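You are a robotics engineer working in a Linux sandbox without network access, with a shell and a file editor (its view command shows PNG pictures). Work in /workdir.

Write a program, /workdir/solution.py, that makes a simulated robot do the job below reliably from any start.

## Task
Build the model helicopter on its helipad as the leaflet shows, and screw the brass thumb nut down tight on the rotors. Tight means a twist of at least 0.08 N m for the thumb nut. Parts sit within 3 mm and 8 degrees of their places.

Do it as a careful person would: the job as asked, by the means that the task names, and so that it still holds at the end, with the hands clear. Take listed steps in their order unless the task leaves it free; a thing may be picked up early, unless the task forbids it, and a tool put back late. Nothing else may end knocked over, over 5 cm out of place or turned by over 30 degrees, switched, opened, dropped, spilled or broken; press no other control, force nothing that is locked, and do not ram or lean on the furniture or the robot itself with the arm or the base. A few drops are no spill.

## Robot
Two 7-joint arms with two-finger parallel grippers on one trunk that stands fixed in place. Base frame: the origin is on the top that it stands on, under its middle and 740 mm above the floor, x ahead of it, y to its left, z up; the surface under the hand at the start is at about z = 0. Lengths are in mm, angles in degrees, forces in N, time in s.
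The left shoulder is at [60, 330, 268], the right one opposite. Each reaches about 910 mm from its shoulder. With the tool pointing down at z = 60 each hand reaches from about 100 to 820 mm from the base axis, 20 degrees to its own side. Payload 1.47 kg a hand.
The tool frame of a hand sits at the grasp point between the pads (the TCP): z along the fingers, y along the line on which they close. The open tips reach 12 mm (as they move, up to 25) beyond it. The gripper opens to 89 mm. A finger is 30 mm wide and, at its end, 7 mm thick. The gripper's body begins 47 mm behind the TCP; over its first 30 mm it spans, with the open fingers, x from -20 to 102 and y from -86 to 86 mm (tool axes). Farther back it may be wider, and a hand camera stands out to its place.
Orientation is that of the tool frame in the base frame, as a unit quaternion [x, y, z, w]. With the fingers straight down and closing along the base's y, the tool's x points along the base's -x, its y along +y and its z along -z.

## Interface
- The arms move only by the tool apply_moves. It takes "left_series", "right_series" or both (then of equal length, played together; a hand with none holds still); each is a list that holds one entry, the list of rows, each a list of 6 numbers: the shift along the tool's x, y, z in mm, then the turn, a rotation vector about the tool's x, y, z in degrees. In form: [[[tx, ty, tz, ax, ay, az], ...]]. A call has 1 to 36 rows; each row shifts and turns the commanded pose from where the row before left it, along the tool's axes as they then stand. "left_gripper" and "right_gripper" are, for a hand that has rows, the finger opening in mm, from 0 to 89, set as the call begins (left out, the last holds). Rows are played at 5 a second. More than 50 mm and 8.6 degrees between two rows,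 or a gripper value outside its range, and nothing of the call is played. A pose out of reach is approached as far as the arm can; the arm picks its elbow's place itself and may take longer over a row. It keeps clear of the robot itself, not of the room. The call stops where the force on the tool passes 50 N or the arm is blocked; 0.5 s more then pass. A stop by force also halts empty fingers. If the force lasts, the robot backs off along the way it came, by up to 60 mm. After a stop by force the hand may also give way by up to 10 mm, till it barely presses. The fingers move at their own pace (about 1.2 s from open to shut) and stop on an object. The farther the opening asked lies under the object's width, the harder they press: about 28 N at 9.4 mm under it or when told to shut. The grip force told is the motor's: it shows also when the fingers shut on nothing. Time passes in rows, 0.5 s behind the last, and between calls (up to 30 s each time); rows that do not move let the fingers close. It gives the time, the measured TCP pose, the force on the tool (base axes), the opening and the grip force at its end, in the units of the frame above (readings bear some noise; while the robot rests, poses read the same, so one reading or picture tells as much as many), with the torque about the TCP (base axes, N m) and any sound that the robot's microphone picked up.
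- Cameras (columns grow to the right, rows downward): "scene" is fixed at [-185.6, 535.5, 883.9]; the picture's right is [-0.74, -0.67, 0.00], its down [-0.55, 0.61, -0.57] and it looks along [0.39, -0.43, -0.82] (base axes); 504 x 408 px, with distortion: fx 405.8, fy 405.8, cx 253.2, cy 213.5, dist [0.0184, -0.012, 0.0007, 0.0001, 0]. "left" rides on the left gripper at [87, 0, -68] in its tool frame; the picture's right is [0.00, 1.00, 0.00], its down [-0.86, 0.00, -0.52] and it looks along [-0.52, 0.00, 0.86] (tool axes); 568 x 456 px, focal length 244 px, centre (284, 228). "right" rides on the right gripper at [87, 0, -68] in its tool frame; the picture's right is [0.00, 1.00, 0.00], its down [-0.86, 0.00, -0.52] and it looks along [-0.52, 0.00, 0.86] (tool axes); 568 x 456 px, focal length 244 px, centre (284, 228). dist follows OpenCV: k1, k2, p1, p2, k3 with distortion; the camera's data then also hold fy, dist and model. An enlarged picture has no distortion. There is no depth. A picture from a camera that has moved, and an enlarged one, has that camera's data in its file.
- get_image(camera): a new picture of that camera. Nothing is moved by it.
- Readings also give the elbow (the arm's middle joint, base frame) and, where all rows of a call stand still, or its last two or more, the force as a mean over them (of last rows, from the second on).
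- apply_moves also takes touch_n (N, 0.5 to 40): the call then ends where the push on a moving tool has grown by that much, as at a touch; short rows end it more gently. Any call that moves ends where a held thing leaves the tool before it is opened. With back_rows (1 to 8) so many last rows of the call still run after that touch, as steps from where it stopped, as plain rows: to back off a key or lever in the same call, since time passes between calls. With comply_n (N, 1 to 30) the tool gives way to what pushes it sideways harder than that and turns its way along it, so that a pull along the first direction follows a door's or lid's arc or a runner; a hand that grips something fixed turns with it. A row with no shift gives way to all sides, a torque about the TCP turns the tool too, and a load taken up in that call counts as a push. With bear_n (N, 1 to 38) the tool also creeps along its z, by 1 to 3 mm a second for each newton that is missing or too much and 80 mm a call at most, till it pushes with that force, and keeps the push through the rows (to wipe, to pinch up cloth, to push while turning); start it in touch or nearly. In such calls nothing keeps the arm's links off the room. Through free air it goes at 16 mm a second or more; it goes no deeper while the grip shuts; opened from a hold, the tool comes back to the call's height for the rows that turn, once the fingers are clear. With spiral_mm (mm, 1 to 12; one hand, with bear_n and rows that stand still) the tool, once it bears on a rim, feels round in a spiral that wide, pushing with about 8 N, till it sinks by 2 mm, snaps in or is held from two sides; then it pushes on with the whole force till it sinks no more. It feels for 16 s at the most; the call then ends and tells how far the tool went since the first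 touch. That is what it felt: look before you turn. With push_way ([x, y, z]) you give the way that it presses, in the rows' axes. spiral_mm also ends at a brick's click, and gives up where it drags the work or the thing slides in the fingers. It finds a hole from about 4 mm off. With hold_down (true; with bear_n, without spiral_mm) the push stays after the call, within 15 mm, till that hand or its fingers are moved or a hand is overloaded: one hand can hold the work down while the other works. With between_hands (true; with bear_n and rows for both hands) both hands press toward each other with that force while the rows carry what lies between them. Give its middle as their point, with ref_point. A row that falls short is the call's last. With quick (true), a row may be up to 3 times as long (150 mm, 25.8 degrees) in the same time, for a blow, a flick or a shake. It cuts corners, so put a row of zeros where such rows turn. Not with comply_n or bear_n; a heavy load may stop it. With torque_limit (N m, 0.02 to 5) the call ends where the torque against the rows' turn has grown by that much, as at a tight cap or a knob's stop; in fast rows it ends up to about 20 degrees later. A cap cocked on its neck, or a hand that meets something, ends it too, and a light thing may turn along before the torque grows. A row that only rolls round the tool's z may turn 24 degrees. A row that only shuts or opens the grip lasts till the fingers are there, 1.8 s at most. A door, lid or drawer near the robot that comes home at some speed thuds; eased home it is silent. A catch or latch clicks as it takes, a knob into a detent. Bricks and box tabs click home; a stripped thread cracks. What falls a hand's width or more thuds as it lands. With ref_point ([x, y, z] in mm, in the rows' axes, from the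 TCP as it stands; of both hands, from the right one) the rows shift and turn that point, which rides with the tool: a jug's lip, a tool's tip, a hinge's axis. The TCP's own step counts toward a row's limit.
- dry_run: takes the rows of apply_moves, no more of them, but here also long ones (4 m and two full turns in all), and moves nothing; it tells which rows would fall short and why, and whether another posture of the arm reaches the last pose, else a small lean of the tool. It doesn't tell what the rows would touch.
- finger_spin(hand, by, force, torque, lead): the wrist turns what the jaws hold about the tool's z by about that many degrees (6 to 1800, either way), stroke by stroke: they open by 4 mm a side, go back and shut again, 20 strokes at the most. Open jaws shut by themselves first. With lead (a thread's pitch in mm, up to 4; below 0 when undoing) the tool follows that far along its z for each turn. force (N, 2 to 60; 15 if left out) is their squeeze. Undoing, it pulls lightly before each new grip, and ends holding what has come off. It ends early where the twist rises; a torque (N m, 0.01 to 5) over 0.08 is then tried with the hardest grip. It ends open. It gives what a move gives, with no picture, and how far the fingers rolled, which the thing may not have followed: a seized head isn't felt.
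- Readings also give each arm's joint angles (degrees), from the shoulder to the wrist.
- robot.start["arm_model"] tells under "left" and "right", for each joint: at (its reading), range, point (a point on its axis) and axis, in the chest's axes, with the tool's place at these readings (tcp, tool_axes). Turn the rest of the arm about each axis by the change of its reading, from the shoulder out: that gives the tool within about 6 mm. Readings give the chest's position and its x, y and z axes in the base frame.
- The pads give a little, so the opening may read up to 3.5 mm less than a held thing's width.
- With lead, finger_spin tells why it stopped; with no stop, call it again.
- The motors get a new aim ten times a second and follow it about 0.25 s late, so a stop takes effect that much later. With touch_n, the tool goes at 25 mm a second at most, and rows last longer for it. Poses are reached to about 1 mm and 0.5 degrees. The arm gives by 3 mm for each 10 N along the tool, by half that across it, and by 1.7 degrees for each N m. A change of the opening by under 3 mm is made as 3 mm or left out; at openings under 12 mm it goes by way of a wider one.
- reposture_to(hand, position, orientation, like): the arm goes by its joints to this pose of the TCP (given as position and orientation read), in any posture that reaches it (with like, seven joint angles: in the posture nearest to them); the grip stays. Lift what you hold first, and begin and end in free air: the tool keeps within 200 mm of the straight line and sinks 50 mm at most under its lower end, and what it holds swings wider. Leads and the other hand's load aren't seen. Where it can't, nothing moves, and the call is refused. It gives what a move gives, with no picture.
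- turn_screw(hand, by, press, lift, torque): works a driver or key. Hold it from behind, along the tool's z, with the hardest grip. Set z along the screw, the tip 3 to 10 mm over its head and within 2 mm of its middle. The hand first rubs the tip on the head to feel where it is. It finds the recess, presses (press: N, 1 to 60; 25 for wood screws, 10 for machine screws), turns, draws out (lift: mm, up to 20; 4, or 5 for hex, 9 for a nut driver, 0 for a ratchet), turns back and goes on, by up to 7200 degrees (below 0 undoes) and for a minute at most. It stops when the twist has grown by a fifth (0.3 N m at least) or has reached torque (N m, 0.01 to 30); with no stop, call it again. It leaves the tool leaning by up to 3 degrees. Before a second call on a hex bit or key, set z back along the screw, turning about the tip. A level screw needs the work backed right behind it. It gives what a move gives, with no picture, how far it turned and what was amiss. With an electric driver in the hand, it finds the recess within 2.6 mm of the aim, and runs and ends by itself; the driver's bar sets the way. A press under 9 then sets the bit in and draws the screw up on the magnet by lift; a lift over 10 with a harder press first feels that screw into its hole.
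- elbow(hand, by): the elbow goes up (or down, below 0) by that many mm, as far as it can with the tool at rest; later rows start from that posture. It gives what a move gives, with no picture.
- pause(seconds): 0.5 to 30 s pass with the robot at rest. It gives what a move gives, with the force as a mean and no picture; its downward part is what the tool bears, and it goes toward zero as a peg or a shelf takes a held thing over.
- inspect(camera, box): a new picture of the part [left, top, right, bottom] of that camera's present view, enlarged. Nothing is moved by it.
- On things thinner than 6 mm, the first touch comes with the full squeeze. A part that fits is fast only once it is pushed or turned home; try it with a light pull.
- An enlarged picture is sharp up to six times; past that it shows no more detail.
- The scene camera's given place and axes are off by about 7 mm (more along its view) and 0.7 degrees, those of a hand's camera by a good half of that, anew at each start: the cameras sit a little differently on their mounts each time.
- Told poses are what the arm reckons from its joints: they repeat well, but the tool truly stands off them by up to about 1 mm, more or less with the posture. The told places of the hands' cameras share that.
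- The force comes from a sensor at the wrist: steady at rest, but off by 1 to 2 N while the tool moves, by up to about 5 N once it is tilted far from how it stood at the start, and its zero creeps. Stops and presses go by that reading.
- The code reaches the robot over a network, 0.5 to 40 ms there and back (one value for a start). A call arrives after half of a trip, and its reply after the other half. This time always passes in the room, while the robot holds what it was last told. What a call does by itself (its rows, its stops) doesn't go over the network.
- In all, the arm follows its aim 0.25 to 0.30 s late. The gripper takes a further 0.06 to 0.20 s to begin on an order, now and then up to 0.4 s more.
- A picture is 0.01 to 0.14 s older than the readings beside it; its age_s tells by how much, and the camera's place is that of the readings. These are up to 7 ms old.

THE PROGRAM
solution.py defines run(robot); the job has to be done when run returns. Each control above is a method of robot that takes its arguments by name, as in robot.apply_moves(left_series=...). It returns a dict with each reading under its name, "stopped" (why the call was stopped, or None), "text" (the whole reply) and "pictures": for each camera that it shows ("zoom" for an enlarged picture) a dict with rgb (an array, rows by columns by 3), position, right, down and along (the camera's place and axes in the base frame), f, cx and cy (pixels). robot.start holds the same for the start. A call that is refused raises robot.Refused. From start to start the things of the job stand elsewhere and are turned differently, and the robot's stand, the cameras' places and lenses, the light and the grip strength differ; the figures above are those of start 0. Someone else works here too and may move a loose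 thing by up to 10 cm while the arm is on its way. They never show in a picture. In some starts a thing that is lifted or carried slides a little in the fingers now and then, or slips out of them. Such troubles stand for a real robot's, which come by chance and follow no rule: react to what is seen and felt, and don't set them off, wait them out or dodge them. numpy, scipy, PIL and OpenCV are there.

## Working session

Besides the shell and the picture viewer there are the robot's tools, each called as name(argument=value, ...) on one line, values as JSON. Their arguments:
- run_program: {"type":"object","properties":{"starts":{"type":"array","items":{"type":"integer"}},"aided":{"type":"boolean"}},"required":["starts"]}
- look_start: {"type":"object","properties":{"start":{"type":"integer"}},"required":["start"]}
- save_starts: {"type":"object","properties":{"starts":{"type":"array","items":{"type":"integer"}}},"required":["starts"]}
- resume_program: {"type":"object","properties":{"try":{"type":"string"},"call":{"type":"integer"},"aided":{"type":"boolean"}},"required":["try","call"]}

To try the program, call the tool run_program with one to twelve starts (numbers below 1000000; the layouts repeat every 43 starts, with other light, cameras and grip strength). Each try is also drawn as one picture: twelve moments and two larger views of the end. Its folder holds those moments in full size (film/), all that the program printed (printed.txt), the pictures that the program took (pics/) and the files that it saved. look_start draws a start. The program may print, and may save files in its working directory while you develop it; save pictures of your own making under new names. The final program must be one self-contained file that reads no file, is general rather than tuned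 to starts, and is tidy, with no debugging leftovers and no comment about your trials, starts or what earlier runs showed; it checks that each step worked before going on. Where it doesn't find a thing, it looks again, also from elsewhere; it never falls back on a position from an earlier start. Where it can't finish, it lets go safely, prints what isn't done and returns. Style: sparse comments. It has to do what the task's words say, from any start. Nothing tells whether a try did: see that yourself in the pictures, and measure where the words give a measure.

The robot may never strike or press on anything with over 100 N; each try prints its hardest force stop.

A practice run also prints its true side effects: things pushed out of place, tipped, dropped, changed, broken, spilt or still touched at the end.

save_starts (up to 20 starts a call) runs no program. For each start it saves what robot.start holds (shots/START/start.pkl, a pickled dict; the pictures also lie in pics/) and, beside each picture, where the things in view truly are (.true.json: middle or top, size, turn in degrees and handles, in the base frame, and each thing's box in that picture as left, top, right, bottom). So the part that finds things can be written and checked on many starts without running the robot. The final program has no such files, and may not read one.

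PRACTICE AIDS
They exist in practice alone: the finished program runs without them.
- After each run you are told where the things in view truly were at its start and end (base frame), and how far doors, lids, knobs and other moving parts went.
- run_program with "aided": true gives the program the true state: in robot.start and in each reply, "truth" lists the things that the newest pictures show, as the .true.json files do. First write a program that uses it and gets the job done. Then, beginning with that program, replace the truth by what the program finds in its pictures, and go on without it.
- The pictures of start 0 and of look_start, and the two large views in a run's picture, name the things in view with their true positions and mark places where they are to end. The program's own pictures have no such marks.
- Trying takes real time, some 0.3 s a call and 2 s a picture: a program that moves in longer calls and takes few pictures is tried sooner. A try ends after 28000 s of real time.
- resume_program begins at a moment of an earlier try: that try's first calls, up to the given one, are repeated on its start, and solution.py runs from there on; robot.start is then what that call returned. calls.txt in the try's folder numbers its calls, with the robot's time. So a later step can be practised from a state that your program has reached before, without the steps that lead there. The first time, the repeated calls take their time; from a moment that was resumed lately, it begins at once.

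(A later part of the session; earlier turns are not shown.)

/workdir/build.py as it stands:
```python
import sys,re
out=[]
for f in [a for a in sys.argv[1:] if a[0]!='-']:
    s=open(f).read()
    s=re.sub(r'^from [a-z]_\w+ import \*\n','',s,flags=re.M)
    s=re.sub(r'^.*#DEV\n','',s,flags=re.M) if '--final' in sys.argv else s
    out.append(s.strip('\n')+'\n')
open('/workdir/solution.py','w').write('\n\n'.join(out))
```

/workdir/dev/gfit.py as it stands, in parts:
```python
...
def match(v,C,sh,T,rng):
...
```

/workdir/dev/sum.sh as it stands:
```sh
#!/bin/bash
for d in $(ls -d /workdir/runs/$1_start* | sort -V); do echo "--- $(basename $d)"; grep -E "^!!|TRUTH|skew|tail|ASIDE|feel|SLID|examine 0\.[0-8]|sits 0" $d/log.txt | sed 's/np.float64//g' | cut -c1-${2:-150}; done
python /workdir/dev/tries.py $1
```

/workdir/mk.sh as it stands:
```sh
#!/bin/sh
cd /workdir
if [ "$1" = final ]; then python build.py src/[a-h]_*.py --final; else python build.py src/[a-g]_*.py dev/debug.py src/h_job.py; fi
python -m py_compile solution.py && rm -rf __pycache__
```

run_program(starts=[53,10], aided=true)

```text
start 53: the program ran to its end; ended at 344 s after 213 calls; force stops 0; side effects: none; picture: runs/047_start53/film.png
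truly, at the start (base frame, mm): helipad middle [166.0, -7.0, 37.0], turned -105.0 degrees; landing gear middle [245.0, 273.0, 16.0], turned 18.0 degrees; cabin middle [212.0, 385.0, 63.0], turned 21.0 degrees; canopy middle [186.0, -203.0, 21.0], turned -92.0 degrees; tail boom middle [392.0, 270.0, 23.0], turned -92.0 degrees; engine cowl middle [339.0, -159.0, 16.0], turned -5.0 degrees; rotor middle [450.0, 42.0, 11.0], turned -94.0 degrees; rotor middle [396.0, -311.0, 15.0], turned 44.0 degrees; rotor spacer middle [334.0, 162.0, 14.0], turned -178.0 degrees; thumb nut middle [279.0, -344.0, 15.0], turned 57.0 degrees; helicopter leaflet middle [559.0, 13.0, 133.0], turned -91.0 degrees; helicopter project board middle [288.0, 12.0, 6.0], turned -92.0 degrees
truly, at the end (base frame, mm): helipad middle [166.0, -7.0, 37.0], turned -105.0 degrees; landing gear middle [245.0, 273.0, 16.0], turned 18.0 degrees; cabin middle [212.0, 385.0, 63.0], turned 21.0 degrees; canopy middle [186.0, -203.0, 21.0], turned -92.0 degrees; tail boom middle [392.0, 270.0, 23.0], turned -92.0 degrees; tail fin middle [147.0, -286.0, 25.0], turned 175.0 degrees; engine cowl middle [339.0, -159.0, 16.0], turned -5.0 degrees; rotor middle [334.0, -19.0, 15.0], turned -63.0 degrees; rotor middle [396.0, -311.0, 15.0], turned 44.0 degrees; rotor spacer middle [334.0, 162.0, 14.0], turned -178.0 degrees; thumb nut middle [279.0, -344.0, 15.0], turned 57.0 degrees; helicopter project board middle [288.0, 12.0, 6.0], turned -92.0 degrees; helicopter leaflet middle [559.0, 13.0, 133.0], turned -91.0 degrees

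start 10: the program ran to its end; ended at 168 s after 108 calls; force stops 0; side effects: none; picture: runs/047_start10/film.png
truly, at the start (base frame, mm): helipad middle [166.0, -7.0, 37.0], turned -105.0 degrees; landing gear middle [245.0, 273.0, 16.0], turned 18.0 degrees; cabin middle [212.0, 385.0, 63.0], turned 21.0 degrees; canopy middle [186.0, -203.0, 21.0], turned -92.0 degrees; tail boom middle [392.0, 270.0, 23.0], turned -92.0 degrees; engine cowl middle [339.0, -159.0, 16.0], turned -5.0 degrees; rotor middle [450.0, 42.0, 11.0], turned -94.0 degrees; rotor middle [396.0, -311.0, 15.0], turned 44.0 degrees; rotor spacer middle [334.0, 162.0, 14.0], turned -178.0 degrees; thumb nut middle [279.0, -344.0, 15.0], turned 57.0 degrees; helicopter leaflet middle [559.0, 13.0, 133.0], turned -91.0 degrees; helicopter project board middle [288.0, 12.0, 6.0], turned -92.0 degrees
truly, at the end (base frame, mm): helipad middle [166.0, -7.0, 37.0], turned -105.0 degrees; landing gear middle [245.0, 273.0, 16.0], turned 18.0 degrees; cabin middle [212.0, 385.0, 63.0], turned 21.0 degrees; canopy middle [186.0, -203.0, 21.0], turned -92.0 degrees; tail boom middle [392.0, 270.0, 23.0], turned -92.0 degrees; tail fin middle [147.0, -286.0, 25.0], turned 175.0 degrees; engine cowl middle [339.0, -159.0, 16.0], turned -5.0 degrees; rotor middle [340.0, -20.0, 15.0], turned -123.0 degrees; rotor middle [396.0, -311.0, 15.0], turned 44.0 degrees; rotor spacer middle [334.0, 162.0, 14.0], turned -178.0 degrees; thumb nut middle [279.0, -344.0, 15.0], turned 57.0 degrees; helicopter project board middle [288.0, 12.0, 6.0], turned -92.0 degrees; helicopter leaflet middle [559.0, 13.0, 133.0], turned -91.0 degrees
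```

```bash
cd /workdir; for s in 53 10; do grep -v "^#" runs/047_start$s/log.txt | sed 's/np.float64//g' | cut -c1-220; echo; done
```

```text
calibrated 4 8.1 8.0 [-3.   2.8 -3.4] [-3.1  2.9 -3.3]
calibrated 4 8.2 7.9 [ 1.8  0.1 -0.7] [ 1.8 -0.  -0.5]
{'rotor': 1.06, 'cabin': 1.15, 'boom': 1.09, 'gear': 1.12, 'cowl': 1.18, 'canopy': 0.97, 'fin': 1.21, 'nut': 0.99, 'spacer': 1.04, 'second rotor': 0.75} [165.8  -7.1   7.9] [-0.1  0.4 57.3]
== second rotor ASIDE l c185/91 w14+10 lean 12>49 s4 d-3.0 at [443.6  42.9  11. ]
grip second rotor [-0.5 -0.9 -0.3] 14.4 14
believed [340.8 -20.9  22.4] 40.79780261089668 None
down [([341.0, -19.0, 22.0], 47)] [325.6  -5.5  41.1] 14.4 [ 0.3 -0.3  0.1]
open5 [([349.0, -25.0, 19.0], 90)] [325.9  -5.3  41. ] 19.4 [ 0.5 -0.2  0.3]
back [([349.0, -25.0, 19.0], 90)] [322.4  -4.   43.7] 19.4 [ 0.7 -0.3  0.1]
back [([349.0, -25.0, 19.0], 90)] [319.4  -1.7  47.5] 19.4 [ 0.4 -0.2  0. ]
open13 [([349.0, -25.0, 19.0], 90)] [319.4  -1.6  47.4] 27.7 [ 0.4 -0.2 -0.1]
back [([349.0, -25.0, 19.0], 90)] [313.3   2.6  53.6] 27.7 [ 0.7 -0.1  0. ]
gone [([349.0, -25.0, 19.0], 90)] [291.1  17.7 155.3] 27.7 [ 0.6 -0.1  0.2]
== second rotor ASIDE r c110/49 w14+16 lean 3>49 s4 d-3.0 at [342.5 -21.7  19. ]
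grip second rotor [ 0.1  0.9 -0.5] 14.0 14
believed [341.1 -16.8  21.3] 40.672426843525415 None
down [([340.0, -16.0, 21.0], 41)] [319.6 -22.1  39.8] 14.0 [ 0.2 -0.5  0.3]
open5 [([338.0, -17.0, 20.0], 38)] [319.6 -22.1  39.8] 18.4 [ 0.2 -0.5  0.6]
back [([338.0, -17.0, 20.0], 38)] [315.7 -23.8  42.9] 18.4 [ 0.3 -0.5  0.4]
back [([334.0, -19.0, 18.0], 20)] [312.5 -25.9  46.5] 18.4 [-0.1 -0.2  0.3]
open13 [([334.0, -19.0, 15.0], 0)] [312.5 -25.9  46.4] 26.3 [ 0.1 -0.5  0.3]
back [([334.0, -19.0, 15.0], 0)] [306.2 -28.7  52.7] 26.3 [ 0.2 -0.5  0.4]
gone [([334.0, -19.0, 15.0], 0)] [281.3 -40.3 155.4] 26.3 [ 0.1 -0.8  0.1]

calibrated 4 7.2 8.0 [-1.  -0.  -2.8] [-1.1  0.  -3.7]
calibrated 4 7.7 7.9 [1.5 3.  6.1] [1.6 3.5 6.3]
{'rotor': 1.0, 'cabin': 1.11, 'boom': 1.04, 'gear': 1.1, 'cowl': 1.18, 'canopy': 0.89, 'fin': 1.09, 'nut': 1.0, 'spacer': 1.02, 'second rotor': 0.85} [166.3  -7.6   7.9] [ 0.   0.6 57.3]
== second rotor ASIDE l c181/87 w14+10 lean 12>49 s0 d-3.0 at [443.2  42.4  11. ]
grip second rotor [-0.7 -0.5  0.5] 14.4 14
believed [339.4 -23.7  24.7] 43.25592296122929 None
down [([345.0, -22.0, 21.0], 43)] [322.5 -12.3  43.3] 14.1 [0.2 0.  0. ]
open5 [([343.0, -22.0, 20.0], 39)] [322.6 -12.4  43.3] 19.5 [0.4 0.2 0.1]
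back [([340.0, -20.0, 15.0], 0)] [319.9 -10.2  46.9] 19.5 [ 0.1 -0.2  0.5]
back [([340.0, -20.0, 15.0], 0)] [316.7  -8.6  50.2] 19.5 [-0.1  0.1  0.3]
open13 [([340.0, -20.0, 15.0], 0)] [316.7  -8.6  50.1] 27.6 [0.2 0.1 0.3]
back [([340.0, -20.0, 15.0], 0)] [310.5  -3.7  56.7] 27.6 [0.  0.5 0.5]
gone [([340.0, -20.0, 15.0], 0)] [289.3  10.8 155.6] 27.6 [ 0.1  0.1 -0.1]
```

```bash
cd /workdir; ./mk.sh; for d in $(ls -d runs/0[34]*_start* ); do n=$(grep -c ASIDE $d/log.txt 2>/dev/null); s=${d##*start}; if [ "${n:-0}" -gt 0 ]; then echo "$d L$((s%43)): $(grep -h ASIDE $d/log.txt | awk '{printf "%s(%s) ", $2, $0 ~ /lean/ ? substr($0, index($0,"lean")+5, 6) : ""}')"; fi; done 2>/dev/null | cut -c1-200 | tail -50
```

```text
runs/030_start10 L10: fin(20>20 ) fin(40>31 ) fin(40>31 ) fin(51>34 ) second(7>58 s) second(7>53 s) 
runs/030_start6 L6: canopy(10>10 ) fin(21>59 ) fin(21>59 ) 
runs/030_start8 L8: gear(4>7 s8) canopy(34>15 ) 
runs/033_start12 L12: fin(40>29 ) fin(50>32 ) fin(40>29 ) fin(41>29 ) fin(50>32 ) fin(41>29 ) fin(41>29 ) fin(50>32 ) fin(41>29 ) fin(41>29 ) fin(50>32 ) fin(41>29 ) 
runs/033_start14 L14: spacer(12>38 ) 
runs/035_start12 L12: fin(40>29 ) fin(50>32 ) fin(40>29 ) 
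runs/037_start12 L12: fin(20>20 ) 
runs/037_start19 L19: canopy(20>11 ) fin(30>21 ) nut(40>74 ) nut(40>75 ) 
runs/037_start20 L20: gear(32>71 ) fin(15>71 ) fin(15>71 ) fin(15>71 ) fin(10>73 ) fin(2>73 s) 
runs/038_start26 L26: fin(20>17 ) fin(20>17 ) 
runs/039_start24 L24: canopy(1>0 s0) canopy(0>0 s0) canopy(0>0 s0) canopy(0>0 s0) canopy(30>23 ) canopy(0>0 s0) canopy(0>0 s0) canopy(0>0 s0) canopy(0>0 s0) canopy(0>0 s0) canopy(0>0 s0) canopy(0>0 s0
runs/039_start28 L28: fin(41>40 ) fin(11>69 ) 
runs/039_start29 L29: fin(41>40 ) 
runs/039_start30 L30: canopy(0>0 s0) 
runs/040_start34 L34: fin(31>50 ) 
runs/040_start35 L35: canopy(10>10 ) 
runs/041_start37 L37: fin(21>59 ) 
runs/041_start39 L39: fin(29>26 ) fin(11>69 ) 
runs/041_start40 L40: fin(10>10 ) fin(11>73 ) 
runs/041_start41 L41: gear(1>8 s8) 
runs/041_start42 L42: cabin(20>20 ) canopy(0>0 s0) canopy(26>72 ) canopy(0>0 s0) canopy(0>0 s0) canopy(0>0 s0) canopy(0>0 s0) canopy(0>0 s0) canopy(0>0 s0) canopy(0>0 s0) canopy(0>0 s0) canopy(0>0 s0)
runs/044_start42 L42: cabin(20>20 ) spacer(7>42 s) spacer(31>16 ) 
runs/044_start53 L10: fin(40>31 ) second(12>54 ) second(3>54 s) second(3>54 s) second(1>56 s) second(3>54 s) second(3>56 s) second(4>54 s) second(30>74 ) 
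runs/044_start55 L12: canopy(10>10 ) fin(20>20 ) 
runs/044_start63 L20: canopy(0>0 s-) 
runs/044_start80 L37: fin(21>59 ) 
runs/045_start53 L10: second(12>48 ) second(19>46 ) second(23>46 ) second(19>44 ) second(17>42 ) second(11>47 ) second(13>49 ) second(17>47 ) second(23>44 ) second(30>76 ) second(25>47 ) second(12>49 
runs/046_start10 L10: second(12>48 ) second(7>47 s) 
runs/046_start53 L10: second(12>48 ) second(7>47 s) 
runs/047_start10 L10: second(12>49 ) 
runs/047_start53 L10: second(12>49 ) second(3>49 s) 
```

run_program(starts=[49,51,62,71,82,83], aided=true)

```text
start 49: the program ran to its end; ended at 1023 s after 665 calls; force stops 0; side effects: none; picture: runs/048_start49/film.png
truly, at the start (base frame, mm): helipad middle [236.0, -114.0, 37.0], turned -113.0 degrees; cabin middle [236.0, 261.0, 63.0], turned -130.0 degrees; canopy middle [275.0, -368.0, 21.0], turned 168.0 degrees; tail boom middle [396.0, 275.0, 21.0], turned 110.0 degrees; tail fin middle [231.0, -507.0, 6.0], turned -2.0 degrees; engine cowl middle [450.0, -339.0, 16.0], turned 153.0 degrees; rotor middle [426.0, -73.0, 15.0], turned -94.0 degrees; rotor middle [392.0, -333.0, 15.0], turned -90.0 degrees; rotor spacer middle [485.0, 19.0, 6.0], turned -132.0 degrees; thumb nut middle [342.0, -443.0, 15.0], turned -26.0 degrees; helicopter leaflet middle [606.0, -54.0, 133.0], turned -90.0 degrees; helicopter project board middle [329.0, -92.0, 6.0], turned -90.0 degrees
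truly, at the end (base frame, mm): helipad middle [236.0, -114.0, 37.0], turned -113.0 degrees; landing gear middle [216.0, -160.0, 34.0], turned 67.0 degrees; cabin middle [215.0, -162.0, 96.0], turned -112.0 degrees; canopy middle [197.0, -205.0, 69.0], turned -112.0 degrees; tail boom middle [255.0, -68.0, 77.0], turned -114.0 degrees; engine cowl middle [218.0, -156.0, 91.0], turned -112.0 degrees; rotor middle [216.0, -159.0, 106.0], turned 69.0 degrees; rotor middle [216.0, -159.0, 132.0], turned 68.0 degrees; thumb nut middle [216.0, -159.0, 146.0], turned -80.0 degrees
the canopy isn't seen in the fingers as it should be; trying again
the right arm was stopped: stopped (right hand): the held thing left the tool; the commanded pose is now the m; trying again
the right arm was stopped: stopped (right hand): the held thing left the tool; the commanded pose is now the m; trying again
The helicopter is built and its nut is tight.

start 51: the program ran to its end; ended at 987 s after 640 calls; force stops 0; side effects: none; picture: runs/048_start51/film.png
truly, at the start (base frame, mm): helipad middle [223.0, -38.0, 37.0], turned -91.0 degrees; landing gear middle [149.0, 245.0, 15.0], turned 159.0 degrees; cabin middle [274.0, 264.0, 63.0], turned -91.0 degrees; canopy middle [188.0, -431.0, 18.0], turned 5.0 degrees; tail boom middle [395.0, 242.0, 21.0], turned 169.0 degrees; tail fin middle [298.0, -446.0, 17.0], turned -99.0 degrees; engine cowl middle [282.0, -280.0, 16.0], turned 64.0 degrees; rotor middle [399.0, -31.0, 15.0], turned 88.0 degrees; rotor middle [354.0, -279.0, 15.0], turned -91.0 degrees; rotor spacer middle [405.0, 118.0, 14.0], turned 32.0 degrees; thumb nut middle [391.0, -317.0, 15.0], turned 5.0 degrees; helicopter leaflet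 middle [555.0, -28.0, 133.0], turned -91.0 degrees; helicopter project board middle [291.0, -38.0, 6.0], turned -91.0 degrees
truly, at the end (base frame, mm): helipad middle [223.0, -38.0, 37.0], turned -91.0 degrees; landing gear middle [223.0, -88.0, 34.0], turned -90.0 degrees; cabin middle [223.0, -90.0, 96.0], turned -90.0 degrees; canopy middle [223.0, -137.0, 70.0], turned -89.0 degrees; tail boom middle [223.0, 11.0, 77.0], turned -91.0 degrees; tail fin middle [224.0, 66.0, 97.0], turned -90.0 degrees; engine cowl middle [223.0, -84.0, 91.0], turned -89.0 degrees; rotor middle [223.0, -87.0, 106.0], turned 91.0 degrees; rotor middle [223.0, -87.0, 132.0], turned -89.0 degrees; thumb nut middle [223.0, -87.0, 146.0], turned -80.0 degrees
the cabin didn't come up with the hand; trying again
the left arm was stopped: stopped (left hand): the held thing left the tool; the commanded pose is now the mea; trying again
The helicopter is built and its nut is tight.

start 62: the program ran to its end; ended at 775 s after 490 calls; force stops 0; side effects: none; picture: runs/048_start62/film.png
truly, at the start (base frame, mm): helipad middle [190.0, -94.0, 37.0], turned -106.0 degrees; landing gear middle [391.0, 104.0, 16.0], turned 73.0 degrees; cabin middle [245.0, 236.0, 63.0], turned -52.0 degrees; canopy middle [223.0, -478.0, 21.0], turned 88.0 degrees; tail boom middle [396.0, 239.0, 20.0], turned 169.0 degrees; tail fin middle [211.0, -402.0, 25.0], turned -60.0 degrees; engine cowl middle [402.0, -265.0, 16.0], turned -166.0 degrees; rotor middle [388.0, -74.0, 15.0], turned -86.0 degrees; rotor middle [388.0, -423.0, 15.0], turned 173.0 degrees; rotor spacer middle [454.0, 27.0, 14.0], turned 91.0 degrees; thumb nut middle [453.0, -347.0, 15.0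], turned -53.0 degrees; helicopter leaflet middle [617.0, -86.0, 133.0], turned -90.0 degrees; helicopter project board middle [324.0, -99.0, 6.0], turned -86.0 degrees
truly, at the end (base frame, mm): helipad middle [190.0, -94.0, 37.0], turned -106.0 degrees; landing gear middle [176.0, -142.0, 33.0], turned -106.0 degrees; cabin middle [175.0, -145.0, 96.0], turned -105.0 degrees; canopy middle [164.0, -190.0, 69.0], turned -105.0 degrees; tail boom middle [203.0, -47.0, 77.0], turned -107.0 degrees; tail fin middle [219.0, 5.0, 97.0], turned -107.0 degrees; engine cowl middle [177.0, -138.0, 91.0], turned -105.0 degrees; rotor middle [176.0, -142.0, 106.0], turned 75.0 degrees; rotor middle [176.0, -142.0, 132.0], turned 76.0 degrees; thumb nut middle [176.0, -142.0, 146.0], turned 47.0 degrees
The helicopter is built and its nut is tight.

start 71: the program ran to its end; ended at 890 s after 586 calls; force stops 0; side effects: none; picture: runs/048_start71/film.png
truly, at the start (base frame, mm): helipad middle [263.0, -38.0, 37.0], turned -88.0 degrees; landing gear middle [235.0, 166.0, 16.0], turned -88.0 degrees; cabin middle [241.0, 302.0, 63.0], turned -116.0 degrees; canopy middle [259.0, -234.0, 21.0], turned 36.0 degrees; tail boom middle [445.0, 322.0, 20.0], turned 166.0 degrees; tail fin middle [222.0, -445.0, 6.0], turned -23.0 degrees; engine cowl middle [311.0, -333.0, 16.0], turned 160.0 degrees; rotor middle [433.0, -54.0, 15.0], turned 68.0 degrees; rotor middle [405.0, -330.0, 15.0], turned -71.0 degrees; rotor spacer middle [316.0, 289.0, 14.0], turned -116.0 degrees; thumb nut middle [346.0, -30.0, 15.0], turned 104.0 degrees; helicopter leaflet middle [602.0, -25.0, 133.0], turned -92.0 degrees; helicopter project board middle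 [331.0, -36.0, 6.0], turned -88.0 degrees
truly, at the end (base frame, mm): helipad middle [263.0, -39.0, 37.0], turned -88.0 degrees; landing gear middle [265.0, -88.0, 34.0], turned -88.0 degrees; cabin middle [265.0, -92.0, 96.0], turned -87.0 degrees; canopy middle [268.0, -138.0, 70.0], turned -87.0 degrees; tail boom middle [262.0, 10.0, 77.0], turned -89.0 degrees; tail fin middle [260.0, 64.0, 97.0], turned -89.0 degrees; engine cowl middle [265.0, -85.0, 91.0], turned -87.0 degrees; rotor middle [265.0, -89.0, 132.0], turned 93.0 degrees; rotor middle [265.0, -89.0, 106.0], turned -88.0 degrees; rotor spacer middle [265.0, -89.0, 119.0], turned 43.0 degrees; thumb nut middle [265.0, -89.0, 146.0], turned 45.0 degrees
the cabin doesn't go on; trying again
The helicopter is built and its nut is tight.

start 82: the program ran to its end; ended at 880 s after 559 calls; force stops 0; side effects: none; picture: runs/048_start82/film.png
truly, at the start (base frame, mm): helipad middle [244.0, -17.0, 37.0], turned 132.0 degrees; landing gear middle [189.0, 233.0, 12.0], turned 114.0 degrees; cabin middle [326.0, 198.0, 63.0], turned -43.0 degrees; canopy middle [314.0, -440.0, 17.0], turned 90.0 degrees; tail boom middle [294.0, 329.0, 20.0], turned -7.0 degrees; tail fin middle [157.0, -383.0, 6.0], turned -72.0 degrees; engine cowl middle [453.0, -98.0, 16.0], turned -50.0 degrees; rotor middle [400.0, -25.0, 15.0], turned -90.0 degrees; rotor middle [396.0, -328.0, 15.0], turned 110.0 degrees; rotor spacer middle [486.0, 208.0, 6.0], turned -48.0 degrees; thumb nut middle [450.0, -159.0, 15.0], turned -66.0 degrees; helicopter project board middle [335.0, -45.0, 6.0], turned -90.0 degrees; helicopter leaflet middle [609.0, -80.0, 133.0], turned -92.0 degrees
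truly, at the end (base frame, mm): helipad middle [243.0, -17.0, 37.0], turned 132.0 degrees; landing gear middle [210.0, 20.0, 33.0], turned -48.0 degrees; cabin middle [208.0, 22.0, 96.0], turned 133.0 degrees; canopy middle [175.0, 56.0, 69.0], turned 133.0 degrees; tail boom middle [277.0, -53.0, 77.0], turned 132.0 degrees; tail fin middle [313.0, -93.0, 97.0], turned 132.0 degrees; engine cowl middle [212.0, 17.0, 91.0], turned 133.0 degrees; rotor middle [209.0, 20.0, 132.0], turned 134.0 degrees; rotor middle [210.0, 20.0, 106.0], turned 133.0 degrees
The helicopter is built and its nut is tight.

start 83: the program ran to its end; ended at 1019 s after 686 calls; force stops 0; side effects: none; picture: runs/048_start83/film.png
truly, at the start (base frame, mm): helipad middle [261.0, -13.0, 37.0], turned -88.0 degrees; landing gear middle [184.0, 274.0, 16.0], turned -159.0 degrees; cabin middle [330.0, 224.0, 63.0], turned -94.0 degrees; canopy middle [255.0, -289.0, 21.0], turned 173.0 degrees; tail boom middle [447.0, 281.0, 20.0], turned 13.0 degrees; tail fin middle [168.0, -335.0, 6.0], turned 74.0 degrees; engine cowl middle [345.0, -207.0, 16.0], turned -175.0 degrees; rotor middle [388.0, 43.0, 15.0], turned -116.0 degrees; rotor middle [402.0, -248.0, 15.0], turned -88.0 degrees; rotor spacer middle [234.0, 352.0, 14.0], turned -128.0 degrees; thumb nut middle [354.0, -326.0, 15.0], turned -144.0 degrees; helicopter project board middle [329.0, -10.0, 6.0], turned -88.0 degrees; helicopter leaflet middle [602.0, -8.0, 133.0], turned -91.0 degrees
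truly, at the end (base frame, mm): helipad middle [261.0, -13.0, 37.0], turned -88.0 degrees; landing gear middle [263.0, -62.0, 34.0], turned -88.0 degrees; cabin middle [263.0, -65.0, 96.0], turned -87.0 degrees; canopy middle [266.0, -112.0, 70.0], turned -87.0 degrees; tail boom middle [260.0, 36.0, 77.0], turned -89.0 degrees; tail fin middle [259.0, 90.0, 97.0], turned -88.0 degrees; engine cowl middle [263.0, -59.0, 91.0], turned -87.0 degrees; rotor middle [263.0, -62.0, 132.0], turned 94.0 degrees; rotor middle [263.0, -62.0, 106.0], turned 93.0 degrees; thumb nut middle [263.0, -62.0, 146.0], turned 116.0 degrees
the left arm was stopped: stopped (left hand): the held thing left the tool; the commanded pose is now the mea; trying again
The helicopter is built and its nut is tight.
```

```bash
cd /workdir; for s in 49 51 62 71 82 83; do echo "--- $s"; grep -h "TRUTH\|skew\|^tail\|rocked\|pushed\|!!\|ASIDE\|crowded\|^dry" runs/048_start$s/log.txt | sed 's/np.float64//g' | cut -c1-260; done
```

```text
--- 49
!! the canopy isn't seen in the fingers as it should be
== fin ASIDE r c125/69 w30+16 lean 21>59 s0 d-0.8 at [ 231.5 -491.7    9.1] 404.3
!! the right arm was stopped: stopped (right hand): the held thing left the tool; the commanded pose is now the measured one
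crowded by rotor 27 253.4898125755596 253.4898125755596
== fin ASIDE r c253/32 w30+16 lean 13>7 s-0 d4.5 at [ 461.1 -155.    20. ] 434.8
!! the right arm was stopped: stopped (right hand): the held thing left the tool; the commanded pose is now the measured one
== fin ASIDE r c119/40 w30+16 lean 11>69 s0 d2.2 at [297.4 173.8  17.1] 470.1
skew [(1.9), (-7.3)]
skew [(0.5), (-0.8)]
skew [(2.3), (1.4)]
tail 1.6
tail 0.0
TRUTH 9 gear 0.6/0; cabin 1.3/1; canopy 1.3/1; boom 1.5/-1; cowl 0.8/1; rotor 1.6/2; d rotor 1.8/1; spacer 1.7/0; nut 2.0/0 clock 1023.1
--- 51
== gear ASIDE r c82/55 w6+16 lean 4>7 s8 d2.2 at [149.9 245.6   7.1] 103.0
!! the cabin didn't come up with the hand
== canopy ASIDE r c54/29 w34+16 lean 35>15 s-4 d3.7 at [ 188.8 -427.5    4.2] 384.4
!! the left arm was stopped: stopped (left hand): the held thing left the tool; the commanded pose is now the measured one
pushed 0.14 [ 0.1 -0.1  0. ] [0.  0.1 0.2]
skew [(0.1), (0.2)]
pushed 0.44 [ 1.7  2.4 -0.1] [-0.  -0.   0.8]
skew [(2.2), (1.7)]
tail -0.6
TRUTH 10 gear 0.5/1; cabin 1.3/1; canopy 1.5/2; boom 0.7/0; fin 0.6/1; cowl 0.7/2; rotor 1.3/2; d rotor 1.3/2; spacer 1.2/0; nut 1.3/0 clock 986.5
--- 62
crowded by fin 19 102.20765007573783 102.20765007573783
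skew [(0.2), (0.3)]
skew [(1.5), (2.0)]
tail 1.3
TRUTH 10 gear 1.1/0; cabin 0.8/1; canopy 1.7/1; boom 0.7/-1; fin 0.8/-1; cowl 0.7/1; rotor 0.7/1; d rotor 0.7/2; spacer 0.7/0; nut 0.5/0 clock 775.0
--- 71
!! the cabin doesn't go on
== fin ASIDE r c148/92 w30+16 lean 41>40 s-8 d0.8 at [ 227.8 -430.5    9.1] 405.1
rocked 0.04 [-0.6 -0.7 -1. ] [-0.7  0.6 -0.1]
rocked 0.03 [0.2 0.4 1.3] [ 0.8 -0.1 -0.2]
skew [(-0.3), (0.2)]
skew [(0.1), (1.0)]
tail -0.0
TRUTH 10 gear 1.0/0; cabin 0.6/1; canopy 1.6/1; boom 0.6/-1; fin 0.4/-1; cowl 0.5/1; d rotor 0.8/1; rotor 0.6/0; spacer 0.7/0; nut 0.8/0 clock 889.5
--- 82
== fin ASIDE r c365/78 w30+16 lean 29>26 s-4 d-1.5 at [ 172.1 -378.1    9.1] 333.3
== fin ASIDE r c130/40 w30+16 lean 11>69 s0 d2.2 at [304.9 264.5  17.1] 387.5
skew [(-0.7), (0.1)]
skew [(1.5), (2.1)]
tail -0.8
TRUTH 10 gear 0.9/0; cabin 1.3/1; canopy 1.1/1; boom 1.7/0; fin 1.4/0; cowl 0.6/1; d rotor 0.7/2; rotor 1.4/1; spacer 0.5/0; nut 0.9/0 clock 879.6
--- 83
!! the left arm was stopped: stopped (left hand): the held thing left the tool; the commanded pose is now the measured one
crowded by cowl -1 165.28928457104843 6.969271056392364
== cowl ASIDE r c38/10 w52+16 lean 0>0 s0 d6.0 at [ 344.3 -204.6    8. ] 297.3
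== canopy ASIDE r c11/1 w34+16 lean 0>0 s0 d4.5 at [ 364. -239.    8.] 332.6
== fin ASIDE l c283/53 w30+16 lean 10>10 s4 d1.5 at [ 183.2 -339.9    9.1] 461.6
crowded by second rotor 35 130.99363130841587 125.19199616920446
== fin ASIDE l c131/55 w30+16 lean 11>73 s4 d0.7 at [422.2 -55.5  17.1] 511.1
skew [(-0.3), (0.0)]
skew [(1.6), (2.2)]
tail 0.5
TRUTH 10 gear 1.1/0; cabin 1.1/1; canopy 2.0/1; boom 0.6/-1; fin 1.0/0; cowl 0.6/1; d rotor 1.2/2; rotor 1.1/1; spacer 1.1/0; nut 1.1/0 clock 1019.0
```

View /workdir/runs/048_start49/film.png

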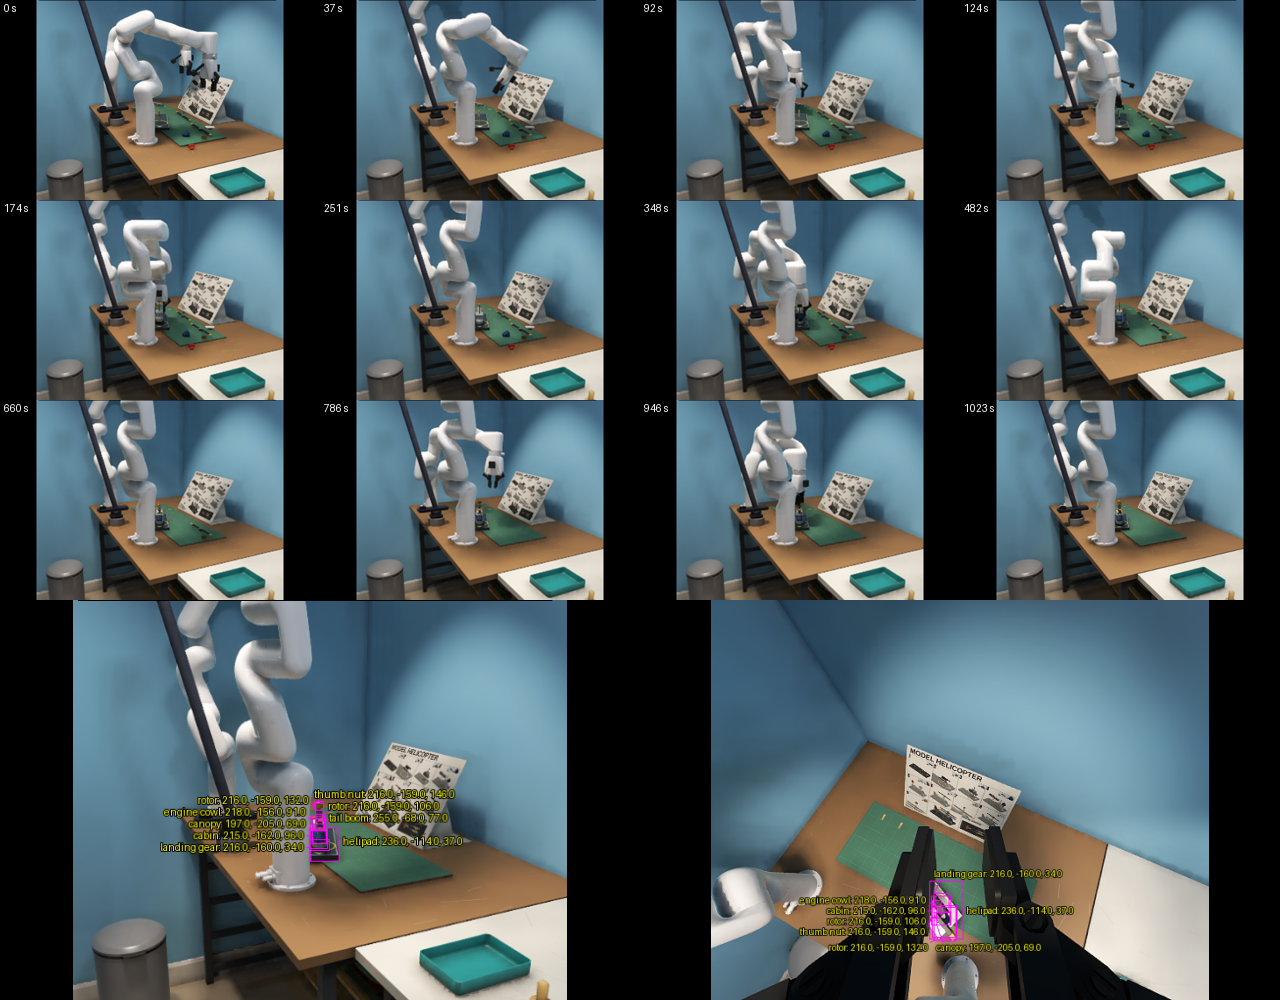

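```bash
cd /workdir; sed 's/np.float64//g' runs/048_start49/log.txt | cut -c1-200 | sed -n '/== canopy/,/== rotor/p' | head -90
```

```text
== canopy seat r c95/1 w42+16 lean 0>0 s0 d4.5 at [ 274.7 -367.9    8. ] 239.1
#30 follow canopy s0.83 c0.82 n261 d[ 1.2 -0.3  0. ] r[ 0.  -0.  -0.5]
#31 follow canopy s0.82 c0.71 n260 d[-0.1 -0.2  0. ] r[-0.  -0.  -0.2]
grip canopy [-0.5  0.6  0.4] 41.6 41.5
#32 gripped canopy s0.80 c0.66 n257 d[-0.1  0.2  0. ] r[-0.4  0.4  0.2]
#33 SLID 0.28 canopy s0.42 c0.57 n248 d[ 5.5  0.2 -1.9] r[  0.3 -15.7  -0.8]
!! the canopy isn't seen in the fingers as it should be
#34 examine 1.07 canopy s0.80 c0.75 n509 [0.79, 0.81] at [281.  168.6  20.5] tilt 0
== canopy seat l c24/1 w42+16 lean 0>0 s0 d4.5 at [281.  168.6   8. ] 314.7
#35 follow canopy s0.77 c0.75 n261 d[ 0.2 -1.1  0. ] r[ 0.   0.  -0.2]
#36 follow canopy s0.77 c0.69 n260 d[ 0.3 -0.3 -0. ] r[ 0.   0.  -0.3]
grip canopy [-0.2  0.8 -0.1] 41.6 41.5
#37 gripped canopy s0.80 c0.62 n257 d[ 0.6  0.3 -0.2] r[0.4 1.3 0.3]
#38 held canopy s0.80 c0.70 n257 d[-0.1 -0.  -0. ] r[-0.2  0.  -0.6]
#39 pad  s0.85 c0.00 n384 d[ 0.5  0.1 -0. ] r[-0.  -0.3 -0.1]
#40 held canopy s0.83 c0.71 n257 d[-0.1 -0.1  0. ] r[-0.2  0.1 -0.4]
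#41 pad  s0.84 c0.00 n660 [0.85, 0.83] d[-0.1  0.   0.1] r[ 0. -0. -0.]
 try 0 [-0.2 -0.3 -0. ] None
  lower -0.2 [-0.2 -0.7  1.2] [ 0.1 -0.1] no stop
#42 pad  s0.90 c0.00 n478 d[ 0.2 -0.1 -0. ] r[-0.   0.2  0.1]
#43 sits 1.15 canopy s0.85 c0.81 n262 d[-0.3  0.1  0.4] r[ 0.1 -0.2 -0.1]
checkpoint canopy 356.1 cpu 54
== cowl seat r c28/15 w34+16 lean 10>10 s0 d5.3 at [ 450.  -339.1    8. ] 356.1
#44 follow cowl s0.94 c0.82 n215 d[ 0.  -0.1 -0. ] r[0.  0.  0.2]
#45 follow cowl s0.91 c0.83 n207 d[-0.1 -0.2  0. ] r[0.  0.  0.1]
grip cowl [0.9 0.2 0.5] 34.1 34
#46 gripped cowl s0.90 c0.68 n181 d[0.1 0.4 0.3] r[-0.5  0.3  0.2]
#47 held cowl s0.87 c0.76 n181 d[-0.   0.1 -0. ] r[ 0.   0.2 -0.4]
#48 pad  s0.77 c0.00 n583 d[-0.4 -0.8 -0.4] r[0.2 0.1 0.1]
#49 held cowl s0.87 c0.65 n181 d[ 0. -0. -0.] r[ 0.  -0.  -0.1]
#50 pad  s0.76 c0.00 n1107 [0.77, 0.76] d[-0.1 -0.   0.2] r[0.  0.1 0. ]
 try 0 [ 0.   0.2 -0. ] None
  lower 0.7 [-0.3 -0.6  0.9] [-0.1 -1.3] stopped in row 2
#51 pad  s0.76 c0.00 n508 d[ 0.  -0.5  0.1] r[-0.  -0.   0.1]
#52 sits 1.20 cowl s0.90 c0.82 n188 d[-0.1 -0.3  0.4] r[-0.1  0.1  0.2]
checkpoint cowl 394.8 cpu 58
#53 examine 1.17 fin s0.87 c0.81 n435 [0.89, 0.85] at [ 231.  -507.9    6. ] tilt 101
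== fin ASIDE r c125/69 w30+16 lean 21>59 s0 d-0.8 at [ 231.5 -491.7    9.1] 404.3
#54 follow fin s0.89 c0.68 n193 d[-0.5  1.2  0. ] r[ 0.  -0.   0.1]
#55 follow fin s0.79 c0.67 n187 d[0.5 0.4 0. ] r[ 0.  -0.  -0.1]
grip fin [ 0.2 -0.5  0.2] 29.6 29.7
#56 gripped fin s0.86 c0.57 n175 d[-0.7  0.7  0.4] r[-0.2  0.5  0.1]
!! the right arm was stopped: stopped (right hand): the held thing left the tool; the commanded pose is now the measured one
#57 examine 1.18 fin s0.91 c0.89 n438 [0.91, 0.91] at [ 475.1 -155.6   11.3] tilt 122
crowded by rotor 27 253.4898125755596 253.4898125755596
== fin ASIDE r c253/32 w30+16 lean 13>7 s-0 d4.5 at [ 461.1 -155.    20. ] 434.8
#58 follow fin s0.82 c0.89 n201 d[ 0.4 -0.2 -0. ] r[-0.   0.  -0.1]
#59 follow fin s0.79 c0.87 n196 d[ 0.3 -0.2 -0. ] r[ 0.   0.  -0.1]
grip fin [-0.  -0.3  0.1] 29.1 29.7
#60 gripped fin s0.84 c0.89 n165 d[ 0.1 -0.  -0.1] r[-1.2  0.5 -1.3]
!! the right arm was stopped: stopped (right hand): the held thing left the tool; the commanded pose is now the measured one
#61 examine 1.23 fin s0.94 c0.82 n414 [0.92, 0.95] at [281.5 170.7  14. ] tilt 101
== fin ASIDE r c119/40 w30+16 lean 11>69 s0 d2.2 at [297.4 173.8  17.1] 470.1
#62 follow fin s0.95 c0.67 n194 d[0.1 0.4 0. ] r[-0.  0.  0.]
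#63 follow fin s0.90 c0.50 n191 d[ 0.2 -0.1 -0. ] r[-0.   0.  -0.2]
grip fin [-0.8  0.1 -0.2] 29.1 29.7
#64 gripped fin s0.86 c0.45 n164 d[1.3 0.8 0.5] r[ 0.6  0.1 -3.2]
#65 examine 1.19 fin s0.92 c0.74 n366 [0.94, 0.91] at [346.2  74.8  24.5] tilt 0
== fin seat l c3/1 w14+16 lean 0>0 s0 d4.5 at [346.2  74.8   8. ] 512.7
#66 follow fin s0.94 c0.55 n152 d[0.2 0.8 0. ] r[ 0.  -0.  -0.2]
#67 follow fin s0.90 c0.56 n149 d[-0.1  0.   0. ] r[ 0.  -0.  -0.2]
grip fin [-0.3  0.3  0.3] 14.0 14
#68 gripped fin s0.89 c0.42 n113 d[0.2 0.4 0.1] r[-0.1 -0.3 -0.1]
#69 held fin s0.87 c0.68 n112 d[-0.1  0.1  0. ] r[0.  0.1 0.4]
#70 pad  s0.80 c0.00 n265 d[-1.  -0.3 -0. ] r[-0.2 -0.2 -0.1]
#71 boom boom s0.95 c0.00 n208 d[ 0.4 -0.3  0.1] r[ 0.1  0.  -0.4]
#72 held fin s0.87 c0.71 n112 d[-0.1  0.   0. ] r[ 0.1  0.1 -0.1]
#73 pad  s0.83 c0.00 n505 [0.8, 0.87] d[ 0.1 -0.1  0.3] r[-0.   0.1 -0. ]
#74 boom boom s0.88 c0.00 n91 d[ 0.  -0.1 -0. ] r[-0.   0.   0.2]
 try 0 [-0.1 -0.4 -0. ] None
  lower 0.2 [-0.4  1.1  2.9] [-0.  -0.1] no stop
#75 pad  s0.75 c0.00 n317 d[-0.1  0.2 -0.3] r[ 0.1 -0.1  0.1]
#76 boom boom s0.95 c0.00 n187 d[-0.1 -0.2  0.2] r[ 0.2 -0.1  0. ]
#77 sits 1.20 fin s0.88 c0.87 n138 d[ 0.1 -0.   0. ] r[ 0.   0.1 -0.5]
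#78 pad  s0.83 c0.00 n790 [0.83, 0.84] d[0.9 0.3 0.3] r[ 0.5 -0.1 -0.2]
#79 sits 1.10 canopy s0.82 c0.74 n480 [0.77, 0.86] d[-0.3  0.   0.5] r[-0.1 -0.2  0.3]
checkpoint fin 556.8 cpu 82
#80 examine 1.15 rotor s0.88 c0.74 n825 [0.92, 0.85] at [426.2 -73.   15. ] tilt 0
== rotor seat l c18/2 w22+16 lean 0>1 s0 d6.0 at [426.2 -73.    8. ] 565.6
```

```bash
cd /workdir; python - <<'E'
import glob,re,collections
tot=collections.Counter(); bad=collections.Counter(); where=collections.defaultdict(list)
for f in sorted(glob.glob('runs/0[34]*/log.txt')):
    run=int(f.split('/')[1][:3])
    if run<37: continue
    cur=None
    for l in open(f):
        m=re.match(r'== (\S+(?: rotor)?) (seat|ASIDE) \S+ \S+ w(\d+)',l)
        if m: cur=(m[1].replace('second ',''),m[3]); tot[cur]+=1
        elif l.startswith('!!') and cur and ('left the tool' in l or 'slipped' in l or "come up" in l):
            bad[cur]+=1; where[cur].append(f.split('/')[1][4:]); cur=None
for k in sorted(tot): print(k,tot[k],bad[k],where[k])
E
```

```text
('boom', '22') 48 4 ['start19', 'start23', 'start33', 'start53']
('cabin', '44') 50 3 ['start33', 'start33', 'start51']
('canopy', '34') 20 1 ['start42']
('canopy', '42') 72 5 ['start23', 'start24', 'start24', 'start42', 'start83']
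('cowl', '34') 43 2 ['start39', 'start51']
('cowl', '52') 4 0 []
('fin', '14') 33 1 ['start19']
('fin', '30') 27 4 ['start20', 'start26', 'start49', 'start49']
('fin', '6') 17 0 []
('gear', '54') 43 3 ['start19', 'start19', 'start22']
('gear', '56') 7 2 ['start19', 'start20']
('gear', '6') 3 1 ['start20']
('nut', '26') 50 5 ['start19', 'start19', 'start23', 'start33', 'start37']
('rotor', '14') 24 0 []
('rotor', '22') 89 0 []
('rotor', '3') 2 0 []
('spacer', '16') 51 2 ['start24', 'start53']
```

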